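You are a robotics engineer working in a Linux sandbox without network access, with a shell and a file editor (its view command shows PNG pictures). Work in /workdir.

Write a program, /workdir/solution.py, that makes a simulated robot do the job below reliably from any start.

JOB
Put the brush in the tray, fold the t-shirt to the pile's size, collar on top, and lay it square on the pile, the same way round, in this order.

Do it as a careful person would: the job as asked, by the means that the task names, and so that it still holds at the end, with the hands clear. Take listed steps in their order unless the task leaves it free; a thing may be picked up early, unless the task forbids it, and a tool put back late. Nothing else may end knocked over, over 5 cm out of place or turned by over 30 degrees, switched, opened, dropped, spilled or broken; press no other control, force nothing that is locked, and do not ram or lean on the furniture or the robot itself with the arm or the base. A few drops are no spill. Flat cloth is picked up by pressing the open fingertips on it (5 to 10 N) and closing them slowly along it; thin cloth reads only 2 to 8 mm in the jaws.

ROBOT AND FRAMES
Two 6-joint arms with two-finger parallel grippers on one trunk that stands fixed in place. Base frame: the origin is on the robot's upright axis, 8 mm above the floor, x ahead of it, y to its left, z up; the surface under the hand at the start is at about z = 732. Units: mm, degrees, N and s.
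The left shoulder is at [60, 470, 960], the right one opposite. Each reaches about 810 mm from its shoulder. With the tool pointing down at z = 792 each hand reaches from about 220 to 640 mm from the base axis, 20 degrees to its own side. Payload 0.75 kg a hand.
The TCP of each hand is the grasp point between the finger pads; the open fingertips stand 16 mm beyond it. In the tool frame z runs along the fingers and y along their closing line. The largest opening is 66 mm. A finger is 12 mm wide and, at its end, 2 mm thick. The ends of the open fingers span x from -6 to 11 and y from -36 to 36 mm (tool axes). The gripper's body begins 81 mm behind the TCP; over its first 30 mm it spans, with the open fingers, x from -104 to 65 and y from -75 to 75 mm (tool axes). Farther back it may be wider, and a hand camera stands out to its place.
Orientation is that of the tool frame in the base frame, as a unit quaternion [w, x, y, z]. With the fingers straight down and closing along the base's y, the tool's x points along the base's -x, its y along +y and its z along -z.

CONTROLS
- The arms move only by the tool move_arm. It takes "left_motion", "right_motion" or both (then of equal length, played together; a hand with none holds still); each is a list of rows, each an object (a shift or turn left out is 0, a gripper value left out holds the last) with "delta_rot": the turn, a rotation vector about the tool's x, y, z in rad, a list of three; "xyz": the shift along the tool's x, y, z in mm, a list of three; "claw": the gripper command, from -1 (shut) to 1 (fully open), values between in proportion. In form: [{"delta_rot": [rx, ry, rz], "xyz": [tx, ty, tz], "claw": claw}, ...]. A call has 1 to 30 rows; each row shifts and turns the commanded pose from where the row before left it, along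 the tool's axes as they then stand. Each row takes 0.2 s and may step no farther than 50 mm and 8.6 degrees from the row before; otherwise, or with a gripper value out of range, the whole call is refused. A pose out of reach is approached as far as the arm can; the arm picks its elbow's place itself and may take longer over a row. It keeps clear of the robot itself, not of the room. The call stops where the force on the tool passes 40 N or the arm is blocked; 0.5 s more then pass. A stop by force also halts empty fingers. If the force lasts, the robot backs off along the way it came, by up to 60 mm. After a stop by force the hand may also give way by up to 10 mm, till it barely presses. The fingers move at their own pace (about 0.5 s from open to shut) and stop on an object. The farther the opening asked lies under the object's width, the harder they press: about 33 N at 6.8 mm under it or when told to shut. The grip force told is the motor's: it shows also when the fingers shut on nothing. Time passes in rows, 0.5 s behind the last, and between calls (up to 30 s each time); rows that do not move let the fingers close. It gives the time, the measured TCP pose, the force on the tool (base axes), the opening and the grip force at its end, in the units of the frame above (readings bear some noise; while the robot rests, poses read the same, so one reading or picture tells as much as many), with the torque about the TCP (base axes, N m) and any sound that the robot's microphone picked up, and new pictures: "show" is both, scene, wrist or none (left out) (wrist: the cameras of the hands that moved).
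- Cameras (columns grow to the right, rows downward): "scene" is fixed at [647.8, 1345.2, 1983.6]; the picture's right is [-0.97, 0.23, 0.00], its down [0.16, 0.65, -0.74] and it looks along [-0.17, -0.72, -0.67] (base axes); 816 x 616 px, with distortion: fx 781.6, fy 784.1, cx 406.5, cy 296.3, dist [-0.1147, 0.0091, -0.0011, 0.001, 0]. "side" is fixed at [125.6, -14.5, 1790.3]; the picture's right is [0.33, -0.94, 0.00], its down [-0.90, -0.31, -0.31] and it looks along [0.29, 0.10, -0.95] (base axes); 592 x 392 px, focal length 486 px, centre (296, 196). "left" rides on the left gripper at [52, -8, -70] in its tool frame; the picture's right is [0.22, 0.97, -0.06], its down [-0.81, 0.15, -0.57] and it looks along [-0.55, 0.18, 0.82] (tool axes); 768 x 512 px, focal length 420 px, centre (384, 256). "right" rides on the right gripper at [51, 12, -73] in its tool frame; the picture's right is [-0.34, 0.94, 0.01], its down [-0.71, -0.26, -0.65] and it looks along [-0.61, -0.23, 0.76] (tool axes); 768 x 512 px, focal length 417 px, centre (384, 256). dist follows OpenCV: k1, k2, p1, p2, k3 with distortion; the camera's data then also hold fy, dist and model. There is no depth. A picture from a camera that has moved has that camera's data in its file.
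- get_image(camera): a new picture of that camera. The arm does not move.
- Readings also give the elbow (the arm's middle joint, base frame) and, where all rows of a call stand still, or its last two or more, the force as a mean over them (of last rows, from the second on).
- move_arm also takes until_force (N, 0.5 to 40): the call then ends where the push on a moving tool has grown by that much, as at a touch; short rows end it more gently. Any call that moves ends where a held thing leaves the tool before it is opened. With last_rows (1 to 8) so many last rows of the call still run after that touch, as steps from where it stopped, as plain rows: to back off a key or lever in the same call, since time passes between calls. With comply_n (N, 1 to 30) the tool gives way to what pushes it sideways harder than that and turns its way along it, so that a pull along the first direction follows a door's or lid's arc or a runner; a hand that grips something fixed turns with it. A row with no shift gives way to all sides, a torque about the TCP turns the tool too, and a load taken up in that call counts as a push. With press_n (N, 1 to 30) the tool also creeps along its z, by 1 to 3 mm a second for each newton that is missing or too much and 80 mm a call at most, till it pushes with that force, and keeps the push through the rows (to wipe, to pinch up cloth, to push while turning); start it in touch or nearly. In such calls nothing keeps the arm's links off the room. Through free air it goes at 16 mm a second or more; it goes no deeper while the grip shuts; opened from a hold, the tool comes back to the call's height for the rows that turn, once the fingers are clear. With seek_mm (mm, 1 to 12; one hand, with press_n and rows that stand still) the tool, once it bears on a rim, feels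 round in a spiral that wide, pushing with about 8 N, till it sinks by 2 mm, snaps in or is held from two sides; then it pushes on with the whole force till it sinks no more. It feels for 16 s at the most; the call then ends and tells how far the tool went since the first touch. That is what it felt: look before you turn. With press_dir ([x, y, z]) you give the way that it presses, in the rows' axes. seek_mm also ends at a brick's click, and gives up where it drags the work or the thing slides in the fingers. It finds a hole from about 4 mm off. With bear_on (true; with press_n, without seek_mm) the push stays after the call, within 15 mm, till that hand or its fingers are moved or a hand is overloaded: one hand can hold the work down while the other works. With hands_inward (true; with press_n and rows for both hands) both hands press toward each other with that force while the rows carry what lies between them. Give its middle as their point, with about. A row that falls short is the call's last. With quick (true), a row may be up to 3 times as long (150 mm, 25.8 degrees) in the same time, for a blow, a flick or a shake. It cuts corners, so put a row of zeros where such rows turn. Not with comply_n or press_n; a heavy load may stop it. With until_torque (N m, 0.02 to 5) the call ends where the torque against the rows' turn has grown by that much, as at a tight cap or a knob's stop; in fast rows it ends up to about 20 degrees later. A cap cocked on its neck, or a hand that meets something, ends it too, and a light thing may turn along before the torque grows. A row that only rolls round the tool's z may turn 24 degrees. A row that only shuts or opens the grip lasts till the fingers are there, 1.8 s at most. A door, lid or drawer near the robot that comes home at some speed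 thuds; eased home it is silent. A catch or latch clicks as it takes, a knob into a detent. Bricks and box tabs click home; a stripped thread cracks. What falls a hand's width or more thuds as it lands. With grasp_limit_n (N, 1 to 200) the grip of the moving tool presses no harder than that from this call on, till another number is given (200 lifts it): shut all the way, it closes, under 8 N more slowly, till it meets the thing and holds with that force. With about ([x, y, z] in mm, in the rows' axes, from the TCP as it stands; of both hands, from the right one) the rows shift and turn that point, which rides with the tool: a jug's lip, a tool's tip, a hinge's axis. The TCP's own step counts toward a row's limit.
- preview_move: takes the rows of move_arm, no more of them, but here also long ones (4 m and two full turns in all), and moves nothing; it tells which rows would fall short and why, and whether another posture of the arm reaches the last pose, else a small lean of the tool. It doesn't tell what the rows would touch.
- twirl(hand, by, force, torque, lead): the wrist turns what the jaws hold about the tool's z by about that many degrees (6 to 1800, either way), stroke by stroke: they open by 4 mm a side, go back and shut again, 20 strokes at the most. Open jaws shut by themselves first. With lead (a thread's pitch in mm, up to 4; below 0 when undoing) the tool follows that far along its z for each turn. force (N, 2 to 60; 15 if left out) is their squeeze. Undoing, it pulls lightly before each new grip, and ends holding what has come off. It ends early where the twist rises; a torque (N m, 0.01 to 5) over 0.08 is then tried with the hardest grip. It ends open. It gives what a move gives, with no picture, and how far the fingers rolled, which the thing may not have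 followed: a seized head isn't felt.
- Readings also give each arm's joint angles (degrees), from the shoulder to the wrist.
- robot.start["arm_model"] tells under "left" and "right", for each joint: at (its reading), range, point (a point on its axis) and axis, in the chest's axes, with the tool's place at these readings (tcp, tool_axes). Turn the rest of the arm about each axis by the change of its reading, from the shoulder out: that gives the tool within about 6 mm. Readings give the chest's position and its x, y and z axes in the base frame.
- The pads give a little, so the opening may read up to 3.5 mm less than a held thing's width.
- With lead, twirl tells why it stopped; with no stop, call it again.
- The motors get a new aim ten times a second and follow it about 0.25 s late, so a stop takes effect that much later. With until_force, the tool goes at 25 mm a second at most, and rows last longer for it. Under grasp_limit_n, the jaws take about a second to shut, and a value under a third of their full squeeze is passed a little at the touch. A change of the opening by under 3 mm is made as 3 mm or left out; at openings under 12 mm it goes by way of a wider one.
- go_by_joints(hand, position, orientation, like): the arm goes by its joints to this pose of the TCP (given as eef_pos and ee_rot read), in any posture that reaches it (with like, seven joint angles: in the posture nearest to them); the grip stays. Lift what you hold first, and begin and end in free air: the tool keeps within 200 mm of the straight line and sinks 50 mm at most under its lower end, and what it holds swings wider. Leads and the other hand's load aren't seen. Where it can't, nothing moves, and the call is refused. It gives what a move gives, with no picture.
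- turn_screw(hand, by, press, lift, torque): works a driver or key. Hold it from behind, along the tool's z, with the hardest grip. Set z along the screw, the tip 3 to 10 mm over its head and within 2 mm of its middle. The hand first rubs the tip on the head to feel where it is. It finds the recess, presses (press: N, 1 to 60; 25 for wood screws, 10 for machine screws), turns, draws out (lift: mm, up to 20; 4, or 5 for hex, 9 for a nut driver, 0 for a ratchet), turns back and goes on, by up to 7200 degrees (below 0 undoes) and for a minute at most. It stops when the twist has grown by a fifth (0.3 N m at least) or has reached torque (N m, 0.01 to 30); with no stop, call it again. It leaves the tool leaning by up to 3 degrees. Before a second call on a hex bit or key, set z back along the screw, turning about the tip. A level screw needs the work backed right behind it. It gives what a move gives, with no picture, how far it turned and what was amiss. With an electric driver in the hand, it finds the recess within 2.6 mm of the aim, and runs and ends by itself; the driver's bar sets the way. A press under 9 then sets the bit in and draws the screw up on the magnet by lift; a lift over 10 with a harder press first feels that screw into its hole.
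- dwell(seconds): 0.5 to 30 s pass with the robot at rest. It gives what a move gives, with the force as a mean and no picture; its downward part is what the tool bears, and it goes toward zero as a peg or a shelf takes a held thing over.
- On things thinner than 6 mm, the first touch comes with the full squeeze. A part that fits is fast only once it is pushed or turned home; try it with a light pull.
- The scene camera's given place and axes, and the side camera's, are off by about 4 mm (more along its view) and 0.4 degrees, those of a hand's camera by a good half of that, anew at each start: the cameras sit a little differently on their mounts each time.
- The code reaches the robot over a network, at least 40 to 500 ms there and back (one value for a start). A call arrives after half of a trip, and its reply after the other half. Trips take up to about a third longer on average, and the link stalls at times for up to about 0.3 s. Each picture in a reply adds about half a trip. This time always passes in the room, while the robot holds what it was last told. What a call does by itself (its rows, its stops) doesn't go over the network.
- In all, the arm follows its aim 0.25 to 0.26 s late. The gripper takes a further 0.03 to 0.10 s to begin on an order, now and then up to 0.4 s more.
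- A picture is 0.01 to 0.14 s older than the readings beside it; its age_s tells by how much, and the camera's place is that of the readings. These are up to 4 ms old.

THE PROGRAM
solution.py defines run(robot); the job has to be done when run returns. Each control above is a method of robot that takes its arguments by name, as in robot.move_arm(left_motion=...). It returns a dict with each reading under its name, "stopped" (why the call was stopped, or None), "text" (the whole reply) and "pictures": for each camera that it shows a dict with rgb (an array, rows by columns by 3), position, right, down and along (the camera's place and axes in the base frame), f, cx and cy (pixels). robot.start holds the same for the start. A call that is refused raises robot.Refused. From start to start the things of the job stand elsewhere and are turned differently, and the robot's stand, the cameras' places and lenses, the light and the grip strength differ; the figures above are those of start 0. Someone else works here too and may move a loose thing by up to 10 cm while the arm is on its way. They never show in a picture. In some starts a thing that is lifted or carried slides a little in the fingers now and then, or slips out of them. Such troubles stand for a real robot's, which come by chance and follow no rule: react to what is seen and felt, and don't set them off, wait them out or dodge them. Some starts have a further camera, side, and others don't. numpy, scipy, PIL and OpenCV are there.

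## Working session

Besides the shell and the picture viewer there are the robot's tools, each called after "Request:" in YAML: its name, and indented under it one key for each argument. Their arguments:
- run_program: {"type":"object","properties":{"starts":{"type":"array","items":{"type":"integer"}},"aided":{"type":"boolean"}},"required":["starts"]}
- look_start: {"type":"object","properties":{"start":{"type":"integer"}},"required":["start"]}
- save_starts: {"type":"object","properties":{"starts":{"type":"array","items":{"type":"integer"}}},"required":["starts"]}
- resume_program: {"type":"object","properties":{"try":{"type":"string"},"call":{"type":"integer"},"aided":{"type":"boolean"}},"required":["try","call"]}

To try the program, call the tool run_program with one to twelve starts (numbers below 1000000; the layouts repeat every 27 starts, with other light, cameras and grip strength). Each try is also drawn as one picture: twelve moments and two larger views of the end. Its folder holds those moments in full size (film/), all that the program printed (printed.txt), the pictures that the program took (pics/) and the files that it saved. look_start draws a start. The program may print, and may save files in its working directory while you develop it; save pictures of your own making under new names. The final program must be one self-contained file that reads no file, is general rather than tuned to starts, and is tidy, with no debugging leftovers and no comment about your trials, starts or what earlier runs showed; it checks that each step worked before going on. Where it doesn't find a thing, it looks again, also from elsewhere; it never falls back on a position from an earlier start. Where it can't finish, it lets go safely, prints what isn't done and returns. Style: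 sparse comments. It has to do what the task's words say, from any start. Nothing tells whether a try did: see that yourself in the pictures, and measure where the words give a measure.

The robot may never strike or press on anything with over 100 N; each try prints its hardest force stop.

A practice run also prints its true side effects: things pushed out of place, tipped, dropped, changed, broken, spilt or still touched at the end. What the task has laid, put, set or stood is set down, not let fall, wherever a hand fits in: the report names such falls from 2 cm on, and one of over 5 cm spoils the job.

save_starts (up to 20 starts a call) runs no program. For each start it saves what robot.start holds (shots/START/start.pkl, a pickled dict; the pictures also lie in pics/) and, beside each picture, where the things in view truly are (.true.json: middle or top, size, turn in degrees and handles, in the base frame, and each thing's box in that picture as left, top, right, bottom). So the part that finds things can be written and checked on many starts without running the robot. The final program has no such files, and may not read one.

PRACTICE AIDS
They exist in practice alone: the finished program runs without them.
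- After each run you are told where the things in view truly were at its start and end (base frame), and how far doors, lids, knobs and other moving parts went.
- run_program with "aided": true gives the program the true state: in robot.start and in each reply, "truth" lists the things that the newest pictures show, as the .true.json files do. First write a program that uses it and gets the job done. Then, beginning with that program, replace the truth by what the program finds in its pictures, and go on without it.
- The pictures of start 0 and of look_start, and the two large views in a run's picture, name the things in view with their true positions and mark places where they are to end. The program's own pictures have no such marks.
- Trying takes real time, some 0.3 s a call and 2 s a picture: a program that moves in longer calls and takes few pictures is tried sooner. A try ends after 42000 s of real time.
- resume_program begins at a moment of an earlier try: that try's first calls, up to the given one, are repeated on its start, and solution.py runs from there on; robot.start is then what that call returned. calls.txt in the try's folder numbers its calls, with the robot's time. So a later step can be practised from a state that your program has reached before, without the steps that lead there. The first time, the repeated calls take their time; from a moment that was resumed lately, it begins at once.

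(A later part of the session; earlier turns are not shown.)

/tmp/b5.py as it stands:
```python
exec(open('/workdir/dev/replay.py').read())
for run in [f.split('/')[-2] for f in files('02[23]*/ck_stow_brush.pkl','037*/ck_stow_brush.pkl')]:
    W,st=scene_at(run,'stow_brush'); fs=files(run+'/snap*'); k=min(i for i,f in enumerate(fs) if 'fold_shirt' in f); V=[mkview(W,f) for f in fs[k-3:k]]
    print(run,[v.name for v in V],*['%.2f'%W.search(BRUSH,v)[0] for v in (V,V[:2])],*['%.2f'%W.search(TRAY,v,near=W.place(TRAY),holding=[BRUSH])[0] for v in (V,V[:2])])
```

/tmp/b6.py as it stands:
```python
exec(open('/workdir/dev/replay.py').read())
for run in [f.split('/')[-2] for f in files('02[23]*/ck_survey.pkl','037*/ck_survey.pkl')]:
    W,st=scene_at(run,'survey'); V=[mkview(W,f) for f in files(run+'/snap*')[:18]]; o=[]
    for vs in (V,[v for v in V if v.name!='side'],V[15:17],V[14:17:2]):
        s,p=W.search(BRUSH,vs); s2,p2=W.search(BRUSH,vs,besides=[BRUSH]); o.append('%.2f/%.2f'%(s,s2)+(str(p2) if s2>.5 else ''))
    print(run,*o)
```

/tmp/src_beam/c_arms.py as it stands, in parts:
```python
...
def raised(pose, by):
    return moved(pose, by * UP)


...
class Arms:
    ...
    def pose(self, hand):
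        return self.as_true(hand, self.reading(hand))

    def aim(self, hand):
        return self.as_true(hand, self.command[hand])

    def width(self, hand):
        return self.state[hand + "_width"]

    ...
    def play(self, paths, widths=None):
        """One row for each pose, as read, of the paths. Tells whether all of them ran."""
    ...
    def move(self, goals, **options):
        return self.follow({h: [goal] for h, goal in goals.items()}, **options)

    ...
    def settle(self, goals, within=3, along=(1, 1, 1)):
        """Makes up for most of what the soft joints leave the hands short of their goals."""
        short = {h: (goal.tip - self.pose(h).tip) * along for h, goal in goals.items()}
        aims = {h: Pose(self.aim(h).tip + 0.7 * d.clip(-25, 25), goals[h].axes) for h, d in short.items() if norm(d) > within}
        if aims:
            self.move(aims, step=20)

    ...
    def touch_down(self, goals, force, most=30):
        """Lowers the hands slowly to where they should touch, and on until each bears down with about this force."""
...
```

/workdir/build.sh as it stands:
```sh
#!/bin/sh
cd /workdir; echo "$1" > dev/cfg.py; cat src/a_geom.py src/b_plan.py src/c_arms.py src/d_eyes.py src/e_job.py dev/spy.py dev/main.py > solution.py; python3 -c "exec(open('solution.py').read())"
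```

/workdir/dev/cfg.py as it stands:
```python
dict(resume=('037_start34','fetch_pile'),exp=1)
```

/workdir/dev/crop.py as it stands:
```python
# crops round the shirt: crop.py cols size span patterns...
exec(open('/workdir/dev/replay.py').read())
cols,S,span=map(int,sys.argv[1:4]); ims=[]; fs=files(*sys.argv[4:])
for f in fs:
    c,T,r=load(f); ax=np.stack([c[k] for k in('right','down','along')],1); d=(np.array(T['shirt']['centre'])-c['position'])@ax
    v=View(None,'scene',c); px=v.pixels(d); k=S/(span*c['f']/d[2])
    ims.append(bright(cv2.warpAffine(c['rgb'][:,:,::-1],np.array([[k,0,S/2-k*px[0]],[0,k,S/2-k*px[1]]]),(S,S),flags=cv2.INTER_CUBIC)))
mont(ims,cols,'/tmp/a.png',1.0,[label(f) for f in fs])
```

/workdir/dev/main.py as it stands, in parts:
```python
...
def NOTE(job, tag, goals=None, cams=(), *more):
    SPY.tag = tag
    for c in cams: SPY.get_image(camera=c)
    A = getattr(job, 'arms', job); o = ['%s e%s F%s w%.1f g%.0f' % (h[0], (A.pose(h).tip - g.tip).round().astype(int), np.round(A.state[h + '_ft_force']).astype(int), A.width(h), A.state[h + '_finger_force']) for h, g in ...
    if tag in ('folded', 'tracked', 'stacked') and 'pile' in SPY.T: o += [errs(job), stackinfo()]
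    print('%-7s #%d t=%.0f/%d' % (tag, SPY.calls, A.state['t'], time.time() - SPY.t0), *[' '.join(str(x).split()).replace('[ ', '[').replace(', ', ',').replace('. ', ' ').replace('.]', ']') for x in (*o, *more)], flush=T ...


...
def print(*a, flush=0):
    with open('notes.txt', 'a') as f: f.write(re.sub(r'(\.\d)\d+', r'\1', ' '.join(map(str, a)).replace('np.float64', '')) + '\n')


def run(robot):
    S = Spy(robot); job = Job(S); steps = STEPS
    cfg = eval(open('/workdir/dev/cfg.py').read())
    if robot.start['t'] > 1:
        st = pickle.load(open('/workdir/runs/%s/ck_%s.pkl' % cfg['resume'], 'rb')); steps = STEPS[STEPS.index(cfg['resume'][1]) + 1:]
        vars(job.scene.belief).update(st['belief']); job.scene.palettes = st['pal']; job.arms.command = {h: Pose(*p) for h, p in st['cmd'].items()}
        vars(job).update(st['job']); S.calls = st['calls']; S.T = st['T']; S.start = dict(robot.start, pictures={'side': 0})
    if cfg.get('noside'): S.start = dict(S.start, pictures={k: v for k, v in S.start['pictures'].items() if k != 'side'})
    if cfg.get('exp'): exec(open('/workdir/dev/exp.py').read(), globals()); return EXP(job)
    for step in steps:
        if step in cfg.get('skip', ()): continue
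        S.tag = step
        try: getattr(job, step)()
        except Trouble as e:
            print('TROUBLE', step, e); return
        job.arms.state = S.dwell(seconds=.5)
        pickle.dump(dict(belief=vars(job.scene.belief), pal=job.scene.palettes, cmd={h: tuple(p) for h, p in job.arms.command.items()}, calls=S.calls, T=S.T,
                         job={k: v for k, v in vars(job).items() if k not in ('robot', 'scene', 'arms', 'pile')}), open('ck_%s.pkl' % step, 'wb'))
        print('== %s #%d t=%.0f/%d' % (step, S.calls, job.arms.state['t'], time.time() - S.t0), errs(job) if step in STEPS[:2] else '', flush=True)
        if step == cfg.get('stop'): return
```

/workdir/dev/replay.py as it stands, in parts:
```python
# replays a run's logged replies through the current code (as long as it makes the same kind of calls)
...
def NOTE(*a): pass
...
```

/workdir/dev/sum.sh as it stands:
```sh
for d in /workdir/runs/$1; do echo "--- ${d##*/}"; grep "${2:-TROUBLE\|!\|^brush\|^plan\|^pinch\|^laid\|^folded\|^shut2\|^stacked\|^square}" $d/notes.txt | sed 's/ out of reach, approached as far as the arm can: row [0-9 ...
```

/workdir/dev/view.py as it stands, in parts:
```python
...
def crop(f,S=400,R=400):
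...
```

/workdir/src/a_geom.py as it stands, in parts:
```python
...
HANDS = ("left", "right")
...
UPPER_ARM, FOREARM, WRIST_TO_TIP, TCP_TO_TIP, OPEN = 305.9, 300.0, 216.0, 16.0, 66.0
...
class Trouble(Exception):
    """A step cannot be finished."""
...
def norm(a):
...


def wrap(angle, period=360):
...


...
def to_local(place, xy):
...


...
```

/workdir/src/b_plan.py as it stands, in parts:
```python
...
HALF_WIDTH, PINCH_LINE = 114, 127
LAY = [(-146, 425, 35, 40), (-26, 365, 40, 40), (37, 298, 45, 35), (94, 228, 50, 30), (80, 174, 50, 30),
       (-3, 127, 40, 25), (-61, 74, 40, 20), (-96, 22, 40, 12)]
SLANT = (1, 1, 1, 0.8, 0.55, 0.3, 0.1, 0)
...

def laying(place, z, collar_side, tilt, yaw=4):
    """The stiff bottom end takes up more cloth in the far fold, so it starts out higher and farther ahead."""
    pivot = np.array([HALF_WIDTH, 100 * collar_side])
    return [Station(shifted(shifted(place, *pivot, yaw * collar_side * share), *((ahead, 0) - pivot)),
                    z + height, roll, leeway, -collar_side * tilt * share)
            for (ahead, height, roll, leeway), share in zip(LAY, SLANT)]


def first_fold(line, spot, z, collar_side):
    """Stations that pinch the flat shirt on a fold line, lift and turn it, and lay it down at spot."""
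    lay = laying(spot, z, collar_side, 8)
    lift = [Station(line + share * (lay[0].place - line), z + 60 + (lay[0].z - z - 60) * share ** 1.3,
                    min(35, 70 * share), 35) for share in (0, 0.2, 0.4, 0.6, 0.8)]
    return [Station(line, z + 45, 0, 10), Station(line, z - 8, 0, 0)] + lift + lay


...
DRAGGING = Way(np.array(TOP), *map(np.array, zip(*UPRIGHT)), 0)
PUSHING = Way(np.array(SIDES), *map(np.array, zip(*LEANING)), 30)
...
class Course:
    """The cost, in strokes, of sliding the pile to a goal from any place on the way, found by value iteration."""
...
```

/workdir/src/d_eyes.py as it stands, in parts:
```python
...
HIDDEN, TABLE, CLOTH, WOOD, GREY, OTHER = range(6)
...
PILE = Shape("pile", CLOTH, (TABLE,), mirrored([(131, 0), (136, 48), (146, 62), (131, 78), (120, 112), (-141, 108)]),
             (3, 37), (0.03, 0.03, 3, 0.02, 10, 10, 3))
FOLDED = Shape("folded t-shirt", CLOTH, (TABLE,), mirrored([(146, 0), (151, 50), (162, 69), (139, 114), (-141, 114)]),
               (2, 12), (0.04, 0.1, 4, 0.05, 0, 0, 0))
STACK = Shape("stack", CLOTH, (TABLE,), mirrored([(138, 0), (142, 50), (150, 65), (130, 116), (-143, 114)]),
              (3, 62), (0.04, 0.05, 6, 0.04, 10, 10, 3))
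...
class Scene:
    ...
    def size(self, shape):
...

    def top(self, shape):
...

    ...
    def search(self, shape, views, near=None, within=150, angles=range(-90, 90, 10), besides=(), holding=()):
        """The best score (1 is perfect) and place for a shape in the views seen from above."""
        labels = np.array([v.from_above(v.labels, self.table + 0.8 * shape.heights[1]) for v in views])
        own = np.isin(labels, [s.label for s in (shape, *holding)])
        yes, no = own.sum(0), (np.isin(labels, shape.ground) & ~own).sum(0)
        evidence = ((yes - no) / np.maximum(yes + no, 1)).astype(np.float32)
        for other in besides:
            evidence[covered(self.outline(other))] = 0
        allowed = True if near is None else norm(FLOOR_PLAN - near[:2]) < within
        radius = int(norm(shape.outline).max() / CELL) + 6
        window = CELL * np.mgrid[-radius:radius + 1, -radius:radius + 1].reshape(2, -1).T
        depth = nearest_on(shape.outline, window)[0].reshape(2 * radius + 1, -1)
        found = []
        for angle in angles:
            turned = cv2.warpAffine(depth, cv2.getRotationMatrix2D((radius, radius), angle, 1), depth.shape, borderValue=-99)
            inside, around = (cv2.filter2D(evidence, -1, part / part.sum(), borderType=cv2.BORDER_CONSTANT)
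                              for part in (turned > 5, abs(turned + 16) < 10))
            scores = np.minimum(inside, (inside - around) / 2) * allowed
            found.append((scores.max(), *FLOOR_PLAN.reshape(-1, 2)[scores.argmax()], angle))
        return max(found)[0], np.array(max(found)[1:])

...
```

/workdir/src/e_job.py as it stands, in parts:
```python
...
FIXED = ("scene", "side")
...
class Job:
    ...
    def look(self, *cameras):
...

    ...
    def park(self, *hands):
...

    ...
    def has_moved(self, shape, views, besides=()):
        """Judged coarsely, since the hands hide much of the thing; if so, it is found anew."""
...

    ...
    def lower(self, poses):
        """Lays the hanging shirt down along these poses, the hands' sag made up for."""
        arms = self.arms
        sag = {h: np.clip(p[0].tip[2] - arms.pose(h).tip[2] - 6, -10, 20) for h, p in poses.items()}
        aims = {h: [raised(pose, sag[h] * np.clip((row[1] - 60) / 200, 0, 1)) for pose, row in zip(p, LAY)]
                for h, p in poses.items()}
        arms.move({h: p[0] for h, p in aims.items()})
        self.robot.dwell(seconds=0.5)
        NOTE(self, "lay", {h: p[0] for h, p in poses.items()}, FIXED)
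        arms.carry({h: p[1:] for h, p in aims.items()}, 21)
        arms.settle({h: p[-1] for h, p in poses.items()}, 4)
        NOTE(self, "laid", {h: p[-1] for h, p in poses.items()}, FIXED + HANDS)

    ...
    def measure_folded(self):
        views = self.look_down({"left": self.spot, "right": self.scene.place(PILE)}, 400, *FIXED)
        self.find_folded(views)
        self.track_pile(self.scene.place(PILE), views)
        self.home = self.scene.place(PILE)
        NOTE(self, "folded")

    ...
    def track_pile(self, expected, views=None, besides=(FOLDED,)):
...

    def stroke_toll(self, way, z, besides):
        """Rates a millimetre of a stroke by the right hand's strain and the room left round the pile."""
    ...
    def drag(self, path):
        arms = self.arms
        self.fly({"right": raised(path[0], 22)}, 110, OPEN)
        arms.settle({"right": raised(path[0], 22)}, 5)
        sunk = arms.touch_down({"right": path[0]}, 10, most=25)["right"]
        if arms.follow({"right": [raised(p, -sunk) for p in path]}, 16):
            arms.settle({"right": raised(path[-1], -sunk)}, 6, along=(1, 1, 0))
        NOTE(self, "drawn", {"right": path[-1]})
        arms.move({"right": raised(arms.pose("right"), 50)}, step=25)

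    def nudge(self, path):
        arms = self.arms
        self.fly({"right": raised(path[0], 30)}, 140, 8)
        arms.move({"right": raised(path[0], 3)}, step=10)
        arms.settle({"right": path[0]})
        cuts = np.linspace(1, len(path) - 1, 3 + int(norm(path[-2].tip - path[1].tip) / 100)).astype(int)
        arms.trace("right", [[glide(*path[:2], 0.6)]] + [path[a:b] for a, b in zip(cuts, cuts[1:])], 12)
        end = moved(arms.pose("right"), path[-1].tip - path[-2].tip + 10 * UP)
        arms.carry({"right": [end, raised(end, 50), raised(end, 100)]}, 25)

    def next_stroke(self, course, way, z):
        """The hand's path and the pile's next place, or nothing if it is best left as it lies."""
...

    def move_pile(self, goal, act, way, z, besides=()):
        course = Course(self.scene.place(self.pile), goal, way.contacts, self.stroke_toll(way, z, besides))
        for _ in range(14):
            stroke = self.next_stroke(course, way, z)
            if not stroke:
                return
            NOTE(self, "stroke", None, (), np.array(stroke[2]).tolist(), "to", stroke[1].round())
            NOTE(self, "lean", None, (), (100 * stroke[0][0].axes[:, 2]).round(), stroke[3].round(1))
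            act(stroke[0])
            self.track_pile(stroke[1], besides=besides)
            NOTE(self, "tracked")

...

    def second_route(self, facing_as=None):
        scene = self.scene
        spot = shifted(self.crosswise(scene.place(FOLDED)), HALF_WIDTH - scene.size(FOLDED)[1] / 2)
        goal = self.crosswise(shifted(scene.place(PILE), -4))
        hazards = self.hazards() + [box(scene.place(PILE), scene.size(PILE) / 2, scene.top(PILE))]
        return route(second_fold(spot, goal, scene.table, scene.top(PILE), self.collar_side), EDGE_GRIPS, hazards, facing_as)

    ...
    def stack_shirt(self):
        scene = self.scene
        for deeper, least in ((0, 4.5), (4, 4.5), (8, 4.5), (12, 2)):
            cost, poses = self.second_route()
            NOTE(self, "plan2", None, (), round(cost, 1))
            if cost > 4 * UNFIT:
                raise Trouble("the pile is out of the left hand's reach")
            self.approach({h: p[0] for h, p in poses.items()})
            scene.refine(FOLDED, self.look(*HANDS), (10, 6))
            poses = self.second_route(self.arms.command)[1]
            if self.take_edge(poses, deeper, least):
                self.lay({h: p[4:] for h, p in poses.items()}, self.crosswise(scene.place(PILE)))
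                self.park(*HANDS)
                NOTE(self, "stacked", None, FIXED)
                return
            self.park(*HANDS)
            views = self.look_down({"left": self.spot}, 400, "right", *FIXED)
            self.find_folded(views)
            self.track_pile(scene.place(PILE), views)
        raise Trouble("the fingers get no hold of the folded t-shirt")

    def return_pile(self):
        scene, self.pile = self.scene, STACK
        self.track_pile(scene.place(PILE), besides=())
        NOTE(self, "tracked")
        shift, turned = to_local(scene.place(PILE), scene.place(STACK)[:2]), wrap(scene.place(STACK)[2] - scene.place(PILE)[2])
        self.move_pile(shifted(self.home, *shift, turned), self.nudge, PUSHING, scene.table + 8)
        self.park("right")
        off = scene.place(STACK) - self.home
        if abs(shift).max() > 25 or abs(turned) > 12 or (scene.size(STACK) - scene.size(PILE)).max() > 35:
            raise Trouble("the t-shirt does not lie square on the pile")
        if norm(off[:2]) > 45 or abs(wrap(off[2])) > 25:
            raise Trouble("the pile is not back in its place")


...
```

```bash
cd /workdir && python3 - <<'E'
p='src/d_eyes.py'; s=open(p).read()
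s=s.replace('''        yes, no = own.sum(0), (np.isin(labels, shape.ground) & ~own).sum(0)
        evidence = ((yes - no) / np.maximum(yes + no, 1)).astype(np.float32)
''','''        # Grey says little against a thing, since it may be an arm in front of it.
        yes, no = own.sum(0), (np.where(labels == GREY, 0.1, 1) * (np.isin(labels, shape.ground) & ~own)).sum(0)
        evidence = np.float32((yes - no) / np.maximum(yes + no, 0.15))
''')
open(p,'w').write(s)

p='src/b_plan.py'; s=open(p).read()
s=s.replace('''LAY = [(-146, 425, 35, 40), (-26, 365, 40, 40), (37, 298, 45, 35), (94, 228, 50, 30), (80, 174, 50, 30),
       (-3, 127, 40, 25), (-61, 74, 40, 20), (-96, 22, 40, 12)]''','''LAY = [(-143, 425, 35, 40), (-23, 365, 40, 40), (40, 298, 45, 35), (97, 228, 50, 30), (83, 174, 50, 30),
       (0, 127, 40, 25), (-57, 74, 40, 20), (-91, 22, 40, 12)]''')
s=s.replace('''def laying(place, z, collar_side, tilt, yaw=4):
    """The stiff bottom end takes up more cloth in the far fold, so it starts out higher and farther ahead."""''','''def laying(place, z, collar_side, tilt, yaw=0):
    """The stiff bottom end takes up more cloth in the far fold, so it may start out higher and farther ahead."""''')
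s=s.replace("laying(spot, z, collar_side, 8)","laying(spot, z, collar_side, 8, 3)")
open(p,'w').write(s)

p='src/e_job.py'; s=open(p).read()
s=s.replace('''        arms.settle({"right": raised(path[0], 22)}, 5)
''','''        arms.settle({"right": raised(path[0], 22)}, 5)
        if self.has_moved(PILE, self.look("right", *FIXED), [FOLDED]):
            return
''')
i=s.index('    def move_pile'); j=s.index('    def second_route')
s=s[:i]+'''    def slide_pile(self, goal):
        scene = self.scene
        act, way, z, besides = ((self.drag, DRAGGING, scene.top(PILE), [FOLDED]) if self.pile is PILE
                                else (self.nudge, PUSHING, scene.table + 8, []))
        course = Course(scene.place(self.pile), goal, way.contacts, self.stroke_toll(way, z, besides))
        for _ in range(14):
            place, stroke = scene.place(self.pile), self.next_stroke(course, way, z)
            if not stroke:
                return
            NOTE(self, "stroke", None, (), np.array(stroke[2]).tolist(), "to", stroke[1].round())
            NOTE(self, "lean", None, (), (100 * stroke[0][0].axes[:, 2]).round(), stroke[3].round(1))
            path, expected = stroke[:2]
            if act(path) and self.home is None:
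                self.home = place
            self.track_pile(expected, besides=besides)
            NOTE(self, "tracked")

    def fetch_pile(self):
        """Only the right hand reaches the pile where it lies, and laying the shirt takes both."""
        self.park("left")
        self.slide_pile(self.dock + (0, 0, 90 * self.collar_side))

'''+s[j:]
s=s.replace('''        if self.has_moved(PILE, self.look("right", *FIXED), [FOLDED]):
            return
''','''        if self.has_moved(PILE, self.look("right", *FIXED), [FOLDED]):
            return False
''')
s=s.replace('''        arms.move({"right": raised(arms.pose("right"), 50)}, step=25)
''','''        arms.move({"right": raised(arms.pose("right"), 50)}, step=25)
        return True
''')
s=s.replace('''raised(end, 100)]}, 25)
''','''raised(end, 100)]}, 25)
        return True
''')
s=s.replace('''        self.home = self.scene.place(PILE)
''','')
s=s.replace("((0, 4.5), (4, 4.5), (8, 4.5), (12, 2))","((0, 4), (4, 4), (8, 4), (12, 2))")
i=s.index('    def return_pile')
s=s[:i]+'''    def check_stack(self):
        scene, self.pile = self.scene, STACK
        self.track_pile(scene.place(PILE), besides=())
        NOTE(self, "tracked")
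        bare, covered_now = scene.place(PILE), scene.place(STACK)
        shift, turned = to_local(bare, covered_now[:2]), wrap(covered_now[2] - bare[2])
        if abs(shift).max() > 25 or abs(turned) > 12 or (scene.size(STACK) - scene.size(PILE)).max() > 40:
            raise Trouble("the t-shirt does not lie square on the pile")

    def return_pile(self):
        if self.home is not None:
            self.slide_pile(self.home)
            off = self.scene.place(self.pile) - self.home
            if norm(off[:2]) > 45 or abs(wrap(off[2])) > 25:
                raise Trouble("the pile does not go back to its place")

    def leave_off(self):
        """Sets down whatever the hands hold, and takes them clear."""
        arms = self.arms
        holding = {h: arms.aim(h) for h in HANDS if 2 < arms.width(h) < 56 and arms.state[h + "_finger_force"] > 2}
        if holding:
            low = {h: raised(p, min(0, self.scene.table + 85 - p.tip[2])) for h, p in holding.items()}
            arms.touch_down(low, 8, most=min(p.tip[2] for p in low.values()) - self.scene.table - 18)
            arms.play({h: [arms.command[h]] for h in holding}, [OPEN])
        self.park(*HANDS)


def run(robot):
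    job = Job(robot)

    def done(aim, *steps):
        try:
            for step in steps:
                step()
        except (Trouble, robot.Refused) as problem:
            print(f"Not done: {aim} ({problem}).")
            return False
        return True

    stages = [("putting the brush in the tray", job.survey, job.stow_brush),
              ("folding the t-shirt", job.fold_shirt, job.measure_folded),
              ("laying it on the pile", job.fetch_pile, job.stack_shirt, job.check_stack)]
    for i, (_, *steps) in enumerate(stages):
        if not done(", ".join(stage[0] for stage in stages[i:]), *steps):
            done("letting go", job.leave_off)
            break
    done("sliding the pile back", job.return_pile)
    done("taking the hands clear", job.leave_off)
'''
open(p,'w').write(s)
s=open('dev/main.py').read()
s=s.replace("def run(robot):",'STEPS = ["survey", "stow_brush", "fold_shirt", "measure_folded", "fetch_pile", "stack_shirt", "check_stack", "return_pile", "leave_off"]\n\n\ndef run(robot):')
open('dev/main.py','w').write(s)
E
python3 /tmp/b5.py; python3 /tmp/b6.py; grep -h '^stroke\|^lean\|^tracked\|^stacked\|^pushed' runs/037_start34/notes.txt runs/037_start49/notes.txt | sed 's/ t=[0-9/]*//; s/ w[0-9.]* g[0-9]*//; s/zt+. //' | cut -c1-190
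```

```text
022_start24 ['left', 'scene', 'side'] 0.90 0.85 0.96 0.92
022_start5 ['left', 'scene', 'side'] 0.94 0.90 0.78 0.77
023_start1 ['left', 'scene', 'side'] 0.91 0.91 0.91 0.95
023_start16 ['left', 'scene', 'side'] 0.90 0.88 0.69 0.63
023_start2 ['left', 'scene', 'side'] 0.90 0.99 0.82 0.94
023_start9 ['left', 'scene', 'side'] 0.98 0.94 0.92 0.92
037_start34 ['left', 'scene', 'side'] 0.93 0.95 0.87 0.92
037_start49 ['left', 'scene', 'side'] 0.95 0.98 0.87 0.94
022_start1 0.77/0.28 0.70/0.49 0.63/0.47 0.71/0.47
022_start24 0.87/0.06 0.79/0.14 0.84/0.19 0.81/0.19
022_start5 0.84/0.08 0.80/0.10 0.76/0.07 0.75/0.07
023_start1 0.77/0.29 0.70/0.49 0.63/0.47 0.71/0.47
023_start16 0.89/0.05 0.84/0.07 0.94/0.05 0.94/0.05
023_start2 0.97/0.05 0.96/0.05 0.97/0.07 0.98/0.07
023_start9 0.96/0.00 0.94/0.00 0.99/0.00 0.99/0.00
037_start33 0.89/0.04 0.85/0.07 0.91/0.07 0.88/0.09
037_start34 0.92/0.02 0.89/0.02 0.93/0.05 0.95/0.05
037_start46 0.86/0.46 0.78/0.46 0.81/0.45 0.82/0.45
037_start49 0.90/0.05 0.85/0.08 0.87/0.20 0.83/0.12
stroke  #97 [[0,0,30,136,26]] to [406 -557 -8]
lean    #97 [0 0 -100] 0.0
tracked #107 p[-1 1 1][290 223] pile [402 -565 -8] low [12 -14] -3
stroke  #107 [[0,0,150,136,52]] to [360 -532 -7]
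lean    #107 [0 0 -100] 0.0
tracked #118 p[-2 1 1][289 223] pile [357 -533 -9] low [13 -15] -2
stroke  #118 [[-95,0,90,136,180]] to [453 -389 -61]
lean    #118 [0 0 -100] 0.0
tracked #127 p[-2 4 1][290 223] pile [438 -396 -56] low [11 -18] 0
stroke  #127 [[0,-62,180,136,152]] to [384 -252 -84]
lean    #127 [0 0 -100] 0.0
tracked #139 p[-2 2 1][290 224] pile [378 -248 -78] low [14 -20] 0
stroke  #139 [[-95,0,90,136,38]] to [413 -241 -88]
lean    #139 [0 0 -100] 0.0
tracked #151 p[-2 2 1][290 224] pile [408 -239 -88] low [18 -12] 0
stacked #177 p[-2 2 1][290 224] pile [408 -239 -88] low [18 -12] 0 | shirt [406 -236 -91] corners [[-121,137],[-133,-126],[124,-124],[121,105]] neck [139 -10] top 94
tracked #182 p[-16 4 4][286 239] pile [408 -239 -88] low [18 -12] 0 | shirt [406 -236 -91] corners [[-121,137],[-133,-126],[124,-124],[121,105]] neck [139 -10] top 94
stroke  #182 [[-146,-54,0,120,152]] to [449 -374 -51]
lean    #182 [5 -44 -90] 1.6
pushed  #186 r e[-1 0 -7] F[6 13 -5] [0 0 0]
pushed  #187 r e[-2 6 3] F[2 11 -3] [1 0 6]
pushed  #188 r e[1 9 7] F[0 10 2] [2 -4 3]
pushed  #189 r e[5 17 9] F[-5 13 17] [1 -12 -2]
tracked #194 p[-17 -2 6][286 239] pile [475 -365 -57] low [-7 -18] -5 | shirt [472 -364 -61] corners [[-123,138],[-134,-127],[124,-126],[121,105]] neck [139 -10] top 94
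stroke  #194 [[-81,117,-90,120,152]] to [392 -499 -2]
lean    #194 [-8 -38 -92] 4.5
pushed  #198 r e[-2 1 -8] F[14 12 -6] [0 0 0]
pushed  #199 r e[3 -1 1] F[10 7 -5] [2 -1 7]
pushed  #200 r e[-1 -1 3] F[6 5 -5] [-0 -1 6]
pushed  #201 r e[2 2 3] F[4 5 -4] [0 -0 4]
pushed  #202 r e[1 5 3] F[4 6 -4] [-1 -2 1]
tracked #207 p[-1 4 -3][286 239] pile [416 -489 8] low [-3 -7] -8 | shirt [408 -486 8] corners [[123,119],[-134,122],[-140,-113],[123,-112]] neck [138 4] top 93
stroke  #207 [[152,54,180,120,26]] to [389 -489 11]
lean    #207 [-17 -2 -98] 5.0
pushed  #211 r e[-2 2 -8] F[15 2 -4] [0 0 0]
pushed  #212 r e[0 -1 0] F[15 2 -4] [1 -2 6]
pushed  #213 r e[1 2 1] F[13 2 -4] [1 -1 7]
tracked #218 p[-3 5 -2][286 240] pile [385 -496 14] low [2 -7] -9 | shirt [376 -495 14] corners [[121,119],[-136,121],[-140,-115],[122,-113]] neck [137 4] top 93
stroke  #218 [[81,117,-90,120,68]] to [382 -558 -10]
lean    #218 [11 -55 -83] 0.0
pushed  #222 r e[-1 5 -1] F[5 5 -5] [0 0 0]
pushed  #223 r e[-2 1 4] F[-7 -4 2] [1 -4 1]
pushed  #224 r e[2 12 5] F[-8 2 8] [3 -5 -2]
pushed  #225 r e[4 13 5] F[-8 6 14] [1 -14 -6]
tracked #230 p[0 4 -1][286 240] pile [389 -557 -6] low [1 -1] -4 | shirt [382 -553 -5] corners [[121,121],[-139,119],[-138,-116],[125,-111]] neck [138 6] top 93
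stroke  #230 [[0,117,-90,120,16]] to [387 -569 -7]
lean    #230 [-7 -55 -83] 0.0
pushed  #234 r e[0 5 -2] F[6 4 -5] [0 0 0]
pushed  #235 r e[-1 3 -1] F[6 5 -5] [-0 -4 2]
pushed  #236 r e[1 0 0] F[6 4 -6] [1 -7 2]
tracked #241 p[0 3 -1][286 240] pile [387 -581 -6] low [1 -1] -5 | shirt [379 -576 -5] corners [[121,121],[-139,120],[-139,-114],[124,-111]] neck [138 6] top 92
stroke  #100 [[95,-62,30,136,180]] to [496 -336 51]
lean    #100 [11 -24 -97] 1.0
tracked #111 p[-2 2 0][292 222] pile [500 -321 37] low [8 -9] -3
stroke  #111 [[95,62,90,136,128]] to [393 -249 75]
lean    #111 [0 0 -100] 0.0
tracked #123 p[-1 1 1][292 222] pile [390 -255 73] low [12 -12] -3
stroke  #123 [[-95,-62,300,136,38]] to [425 -240 87]
lean    #123 [0 0 -100] 0.0
tracked #133 p[-1 1 0][292 222] pile [426 -246 85] low [12 -11] -3
stacked #158 p[-1 1 0][292 222] pile [426 -246 85] low [12 -11] -3 | shirt [422 -240 86] corners [[143,-111],[136,122],[-128,117],[-127,-111]] neck [148 10] top 95
tracked #163 p[-2 8 1][289 243] pile [426 -246 85] low [12 -11] -3 | shirt [422 -240 86] corners [[143,-111],[136,122],[-128,117],[-127,-111]] neck [148 10] top 95
stroke  #163 [[-108,-117,90,120,52]] to [375 -225 64]
lean    #163 [-28 26 -92] 2.7
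pushed  #167 r e[-1 -1 -9] F[14 0 -4] [0 0 0]
pushed  #168 r e[-1 3 0] F[11 0 -5] [1 0 7]
pushed  #169 r e[0 2 2] F[9 0 -4] [2 -2 8]
pushed  #170 r e[5 0 5] F[8 0 -1] [2 -3 6]
tracked #175 p[1 9 2][290 243] pile [379 -224 60] low [7 -5] -2 | shirt [377 -218 61] corners [[134,125],[-131,117],[-127,-112],[143,-109]] neck [148 12] top 95
stroke  #175 [[108,117,-90,120,180]] to [445 -368 -16]
lean    #175 [15 -8 -98] 10.1
pushed  #179 r e[0 0 2] F[-2 -1 0] [0 0 0]
pushed  #180 r e[-3 0 0] F[-5 -8 4] [-0 0 -1]
pushed  #181 r e[-2 1 0] F[-8 -7 3] [2 0 -2]
pushed  #182 r e[-1 3 -2] F[-11 -8 3] [4 -1 -2]
pushed  #183 r e[1 1 0] F[-13 -6 2] [4 -3 -0]
pushed  #184 r e[3 3 -1] F[5 3 2] [4 -4 -0]
tracked #189 p[7 3 -1][290 243] pile [436 -374 -16] low [12 -6] 1 | shirt [443 -371 -16] corners [[-131,119],[-127,-110],[144,-110],[136,120]] neck [148 13] top 95
stroke  #189 [[54,117,-90,120,52]] to [424 -419 -28]
lean    #189 [11 -48 -87] 1.0
pushed  #193 r e[-3 10 -6] F[10 9 -2] [0 0 0]
pushed  #194 r e[0 -3 -5] F[9 7 -6] [3 -8 5]
pushed  #195 r e[0 -1 -1] F[10 6 -4] [3 -6 9]
tracked #200 p[7 1 -1][290 243] pile [424 -425 -32] low [8 6] 1 | shirt [431 -424 -31] corners [[-131,117],[-126,-112],[145,-109],[135,122]] neck [148 14] top 96
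stroke  #200 [[-108,117,-90,120,52]] to [413 -472 -10]
lean    #200 [-50 -33 -80] 0.7
pushed  #204 r e[-1 5 -5] F[10 8 -3] [0 0 0]
pushed  #205 r e[1 -4 -1] F[9 6 -5] [1 -4 4]
pushed  #206 r e[1 -1 0] F[6 5 -4] [0 -1 5]
pushed  #207 r e[0 0 1] F[6 5 -5] [-0 -1 5]
tracked #212 p[7 4 0][291 243] pile [406 -467 -8] low [12 2] 1 | shirt [412 -462 -8] corners [[136,121],[-130,121],[-127,-110],[144,-110]] neck [149 13] top 95
```

```bash
cd /workdir && cat > build.sh <<'E'
#!/bin/sh
cd /workdir; S="src/a_geom.py src/b_plan.py src/c_arms.py src/d_eyes.py src/e_job.py"
if [ "$1" = final ]; then cat $S | grep -v 'NOTE(\|self\.score = \|self\.fits = ' > solution.py
else echo "$1" > dev/cfg.py; cat $S dev/spy.py dev/main.py > solution.py; fi
python3 -c "exec(open('solution.py').read())"
E
sed -i 's/NOTE(self, "lay", {h: p\[0\] for h, p in poses.items()}, FIXED)/NOTE(self, "lay", {h: p[0] for h, p in poses.items()}, FIXED[:1])/' src/e_job.py
./build.sh "dict(noside=1)"
```

```text
(no output)
```

Request:
run_program:
  starts: [33,46,51,36]
  aided: true

```text
start 33: the program ran to its end; ended at 267 s after 203 calls; force stops 0; side effects: none; picture: runs/039_start33/film.png
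truly, at the start (base frame, mm): brush middle [674.0, -221.0, 759.0], turned -179.0 degrees; tray top [250.0, 367.0, 744.0], turned -85.0 degrees; blue work t-shirt middle [412.0, 50.0, 744.0], its own corners (two of the hem, then the upper outer ends) [[287.0, -176.0, 741.0], [251.0, 251.0, 742.0], [350.0, 365.0, 742.0], [405.0, -271.0, 742.0]], the middle of its top edge [264.0, 37.0, 748.0], 59% lying open; tray middle [250.0, 367.0, 752.0], turned -85.0 degrees; folded blue work t-shirt middle [441.0, -424.0, 771.0], turned -93.0 degrees; folded blue work t-shirt middle [453.0, -438.0, 750.0], turned -96.0 degrees
truly, at the end (base frame, mm): brush middle [253.0, 364.0, 763.0], turned 5.0 degrees; tray top [250.0, 367.0, 744.0], turned -85.0 degrees; blue work t-shirt middle [429.0, -421.0, 794.0], its own corners (two of the hem, then the upper outer ends) [[570.0, -395.0, 782.0], [537.0, -413.0, 783.0], [470.0, -355.0, 783.0], [459.0, -487.0, 797.0]], the middle of its top edge [577.0, -435.0, 784.0], 27% lying open; folded blue work t-shirt middle [435.0, -424.0, 771.0], turned -93.0 degrees; folded blue work t-shirt middle [449.0, -432.0, 750.0], turned -94.0 degrees; tray middle [250.0, 367.0, 752.0], turned -85.0 degrees; glasses case middle [674.0, -466.0, 758.0], turned -80.0 degrees

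start 46: the program ran to its end; ended at 320 s after 208 calls; force stops 0; side effects: tee pile was pushed out of place; picture: runs/039_start46/film.png
truly, at the start (base frame, mm): brush middle [651.0, -328.0, 751.0], turned 153.0 degrees; tray top [293.0, 303.0, 736.0], turned -95.0 degrees; blue work t-shirt middle [398.0, -38.0, 736.0], its own corners (two of the hem, then the upper outer ends) [[237.0, -239.0, 733.0], [273.0, 188.0, 734.0], [391.0, 283.0, 735.0], [336.0, -353.0, 735.0]], the middle of its top edge [250.0, -25.0, 740.0], 59% lying open; folded blue work t-shirt middle [325.0, -529.0, 764.0], turned -89.0 degrees; glasses case middle [568.0, -626.0, 751.0], turned -93.0 degrees; folded blue work t-shirt middle [341.0, -533.0, 742.0], turned -91.0 degrees; glasses case middle [648.0, -641.0, 757.0], turned -98.0 degrees; ear plug carton middle [767.0, -442.0, 758.0], turned -101.0 degrees; glasses case middle [711.0, -637.0, 751.0], turned -93.0 degrees; ear plug carton middle [787.0, -528.0, 761.0], turned -92.0 degrees; ear plug carton middle [784.0, -613.0, 758.0], turned -95.0 degrees; tray middle [293.0, 303.0, 743.0], turned -95.0 degrees; ear plug carton middle [771.0, -697.0, 766.0], turned 170.0 degrees
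truly, at the end (base frame, mm): brush middle [296.0, 293.0, 755.0], turned 175.0 degrees; tray top [293.0, 303.0, 736.0], turned -95.0 degrees; blue work t-shirt middle [365.0, -491.0, 784.0], its own corners (two of the hem, then the upper outer ends) [[477.0, -447.0, 776.0], [510.0, -481.0, 776.0], [384.0, -420.0, 784.0], [404.0, -537.0, 775.0]], the middle of its top edge [507.0, -445.0, 780.0], 28% lying open; folded blue work t-shirt middle [388.0, -493.0, 764.0], turned -62.0 degrees; folded blue work t-shirt middle [369.0, -480.0, 742.0], turned -69.0 degrees; glasses case middle [568.0, -626.0, 751.0], turned -93.0 degrees; tray middle [293.0, 303.0, 743.0], turned -95.0 degrees; glasses case middle [648.0, -641.0, 757.0], turned -98.0 degrees; glasses case middle [711.0, -637.0, 751.0], turned -93.0 degrees; ear plug carton middle [767.0, -442.0, 758.0], turned -101.0 degrees; ear plug carton middle [787.0, -528.0, 761.0], turned -92.0 degrees; ear plug carton middle [784.0, -613.0, 758.0], turned -95.0 degrees; ear plug carton middle [771.0, -697.0, 766.0], turned 170.0 degrees

start 51: the program ran to its end; ended at 283 s after 199 calls; force stops 1, the hardest at 47 N; side effects: none; picture: runs/039_start51/film.png
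truly, at the start (base frame, mm): brush middle [715.0, -362.0, 752.0], turned 1.0 degrees; tray top [367.0, 202.0, 737.0], turned -90.0 degrees; blue work t-shirt middle [502.0, -128.0, 737.0], its own corners (two of the hem, then the upper outer ends) [[358.0, -343.0, 734.0], [358.0, 86.0, 735.0], [467.0, 191.0, 736.0], [468.0, -447.0, 736.0]], the middle of its top edge [353.0, -128.0, 741.0], 59% lying open; tray middle [367.0, 202.0, 744.0], turned -90.0 degrees; folded blue work t-shirt middle [503.0, -631.0, 764.0], turned -92.0 degrees; folded blue work t-shirt middle [515.0, -644.0, 743.0], turned -94.0 degrees
truly, at the end (base frame, mm): brush middle [368.0, 198.0, 756.0], turned -1.0 degrees; tray top [367.0, 202.0, 737.0], turned -90.0 degrees; blue work t-shirt middle [509.0, -624.0, 786.0], its own corners (two of the hem, then the upper outer ends) [[617.0, -633.0, 777.0], [651.0, -678.0, 777.0], [552.0, -584.0, 785.0], [496.0, -671.0, 776.0]], the middle of its top edge [657.0, -638.0, 782.0], 28% lying open; tray middle [367.0, 202.0, 744.0], turned -90.0 degrees; folded blue work t-shirt middle [522.0, -631.0, 764.0], turned -93.0 degrees; folded blue work t-shirt middle [518.0, -637.0, 743.0], turned -102.0 degrees

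start 36: the program ran to its end; ended at 298 s after 215 calls; force stops 0; side effects: none; picture: runs/039_start36/film.png
truly, at the start (base frame, mm): brush middle [624.0, -437.0, 747.0], turned -13.0 degrees; tray top [315.0, 177.0, 735.0], turned -96.0 degrees; blue work t-shirt middle [411.0, -166.0, 735.0], its own corners (two of the hem, then the upper outer ends) [[244.0, -363.0, 732.0], [293.0, 63.0, 733.0], [413.0, 155.0, 734.0], [341.0, -479.0, 734.0]], the middle of its top edge [264.0, -149.0, 739.0], 59% lying open; tray middle [315.0, 177.0, 743.0], turned -96.0 degrees; folded blue work t-shirt middle [320.0, -656.0, 762.0], turned -97.0 degrees; folded blue work t-shirt middle [331.0, -669.0, 741.0], turned -100.0 degrees; glasses case middle [647.0, -750.0, 804.0], turned -5.0 degrees; glasses case middle [550.0, -763.0, 749.0], turned -109.0 degrees; ear plug carton middle [805.0, -549.0, 761.0], turned -95.0 degrees; spray bottle middle [787.0, -259.0, 865.0], turned -56.0 degrees; ear plug carton middle [787.0, -666.0, 761.0], turned -93.0 degrees; glasses case middle [708.0, -773.0, 749.0], turned -94.0 degrees
truly, at the end (base frame, mm): brush middle [315.0, 171.0, 752.0], turned -7.0 degrees; tray top [315.0, 177.0, 735.0], turned -96.0 degrees; blue work t-shirt middle [322.0, -660.0, 784.0], its own corners (two of the hem, then the upper outer ends) [[436.0, -642.0, 775.0], [453.0, -728.0, 774.0], [356.0, -622.0, 782.0], [325.0, -698.0, 774.0]], the middle of its top edge [471.0, -664.0, 778.0], 28% lying open; tray middle [315.0, 177.0, 743.0], turned -96.0 degrees; folded blue work t-shirt middle [333.0, -666.0, 762.0], turned -90.0 degrees; folded blue work t-shirt middle [340.0, -656.0, 741.0], turned -97.0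 degrees
```

```bash
cd /workdir; sh dev/sum.sh '039*' 'TROUBLE\|!\|^plan \|^pinch\|^folded\|^shut2\|^stacked' | sed 's/zt+. //; s/ low \[[^|]*|//'; cat > dev/pics.sh <<'E'
# pics.sh RUNPREFIX : first lay, second lay (scene, side), last right-hand view
cd /workdir/dev; a=""; n=0
for k in 1 2 3 4; do for d in ../runs/$1*; do r=${d##*/}; case $k in
1) f=$(ls $d | grep laid_side | head -1); n=$((n+1));; 2) f=$(ls $d | grep laid_side | tail -1);; 3) f=$(ls $d | grep 'stacked_scene\|laid_scene' | tail -1);; 4) f=$(ls $d | grep 'snap.*right' | tail -1);; esac; a="$a $r/$f"; done; done
python3 crop.py $n ${2:-270} 450 $a
E
sh dev/pics.sh 039
```

```text
--- 039_start33
plan #57 1 {'left': 112,'right': -112} [480 126 15] [420 -240 0] 25.4
pinch #69 l e[10 -2 1] w8.4 g9 r e[7 5 -4] w8.0 g9
folded #87 s[6 -3 0][298 232] p[0 2 1][284 221] pile [441 -424 -3] shirt [481 126 106] corners [[137,-108],[123,108],[-140,100],[-121,-100]] neck [140 -13] top 52
shut2 #136 l e[5 -2 7] w6.8 g19 r e[7 1 7] w7.2 g15
stacked #152 zt-0 p[-1 -1 1][285 221] pile [420 -241 86] shirt [414 -242 82] corners [[128,112],[-138,108],[-132,-77],[136,-118]] neck [141 -2] top 95
strokes 7 pile [435 -424 -3] shirt [434 -417 -7] corners [[-138,111],[-133,-76],[134,-118],[130,112]] neck [142 -4] top 94 == leave_off #203 t=267/1170
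--- 039_start36
plan #56 -1 {'right': -112,'left': 80} [570 98 -15] [400 -240 0] 46.6
pinch #69 l e[4 -7 -5] w5.7 g24 r e[11 0 1] w7.8 g13
folded #87 s[-7 4 1][295 247] p[-3 1 1][284 219] pile [320 -656 -7] shirt [582 89 -108] corners [[-130,-113],[138,-112],[134,112],[-142,113]] neck [142 5] top 46
shut2 #135 l e[4 -2 7] w7.5 g17 r e[12 -4 6] w6.2 g21
stacked #152 p[-1 4 1][287 221] pile [403 -259 -93] shirt [410 -254 -100] corners [[-132,147],[-141,-101],[128,-122],[122,105]] neck [137 -8] top 82
strokes 8 pile [333 -666 0] shirt [331 -654 -5] corners [[122,113],[-127,153],[-131,-105],[129,-113]] neck [138 2] top 84 == leave_off #215 t=298/1569
--- 039_start46
plan #69 -1 {'right': -112,'left': 112} [570 98 -15] [400 -240 0] 27.0
pinch #80 l e[4 -3 -6] w7.9 g10 r e[10 3 -1] w8.5 g9
folded #98 s[1 0 -1][298 247] p[3 -2 2][286 221] pile [325 -529 1] shirt [577 90 -106] corners [[-139,-119],[137,-115],[137,115],[-136,119]] neck [145 0] top 37
shut2 #157 l e[3 -6 7] w7.3 g11 r e[10 -4 3] w6.5 g16
stacked #173 p[15 9 -6][289 223] pile [385 -254 -91] shirt [400 -241 -100] corners [[-171,-82],[103,-125],[130,111],[-115,153]] neck [127 -13] top 77
TROUBLE return_pile the stack is not to be seen
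strokes 6 pile [421 -399 -53] shirt [423 -380 -62] corners [[-120,150],[-171,-82],[103,-125],[130,111]] neck [128 -13] top 77 TROUBLE return_pile the stack is not to
--- 039_start51
plan #54 -1 {'right': -112,'left': 80} [600 98 -15] [420 -240 0] 43.5
pinch #66 l e[2 -6 -4] w6.7 g11 r e[11 -2 -3] w6.8 g16
folded #84 zt-0 s[-12 11 3][297 242] p[-6 6 1][286 220] pile [503 -631 -2] shirt [617 80 -112] corners [[-130,-109],[135,-106],[131,106],[-135,109]] neck [139 2] top 43
shut2 #130 l e[3 -5 -1] w7.2 g13 r e[7 0 6] w6.5 g17
stacked #146 zt-0 p[-2 7 2][286 220] pile [423 -250 -97] shirt [436 -244 -101] corners [[-134,-99],[127,-109],[122,116],[-148,143]] neck [134 0] top 82
 ! 159 pushed ['stopped in row 4 (right hand): the force on the tool passed its limit at 47 N (the readings are from after the stop); the commanded pose is now the measured one']
strokes 7 pile [522 -631 -3] shirt [517 -618 -8] corners [[-141,146],[-134,-98],[128,-111],[124,116]] neck [135 0] top 82 == leave_off #199 t=283/1394
```

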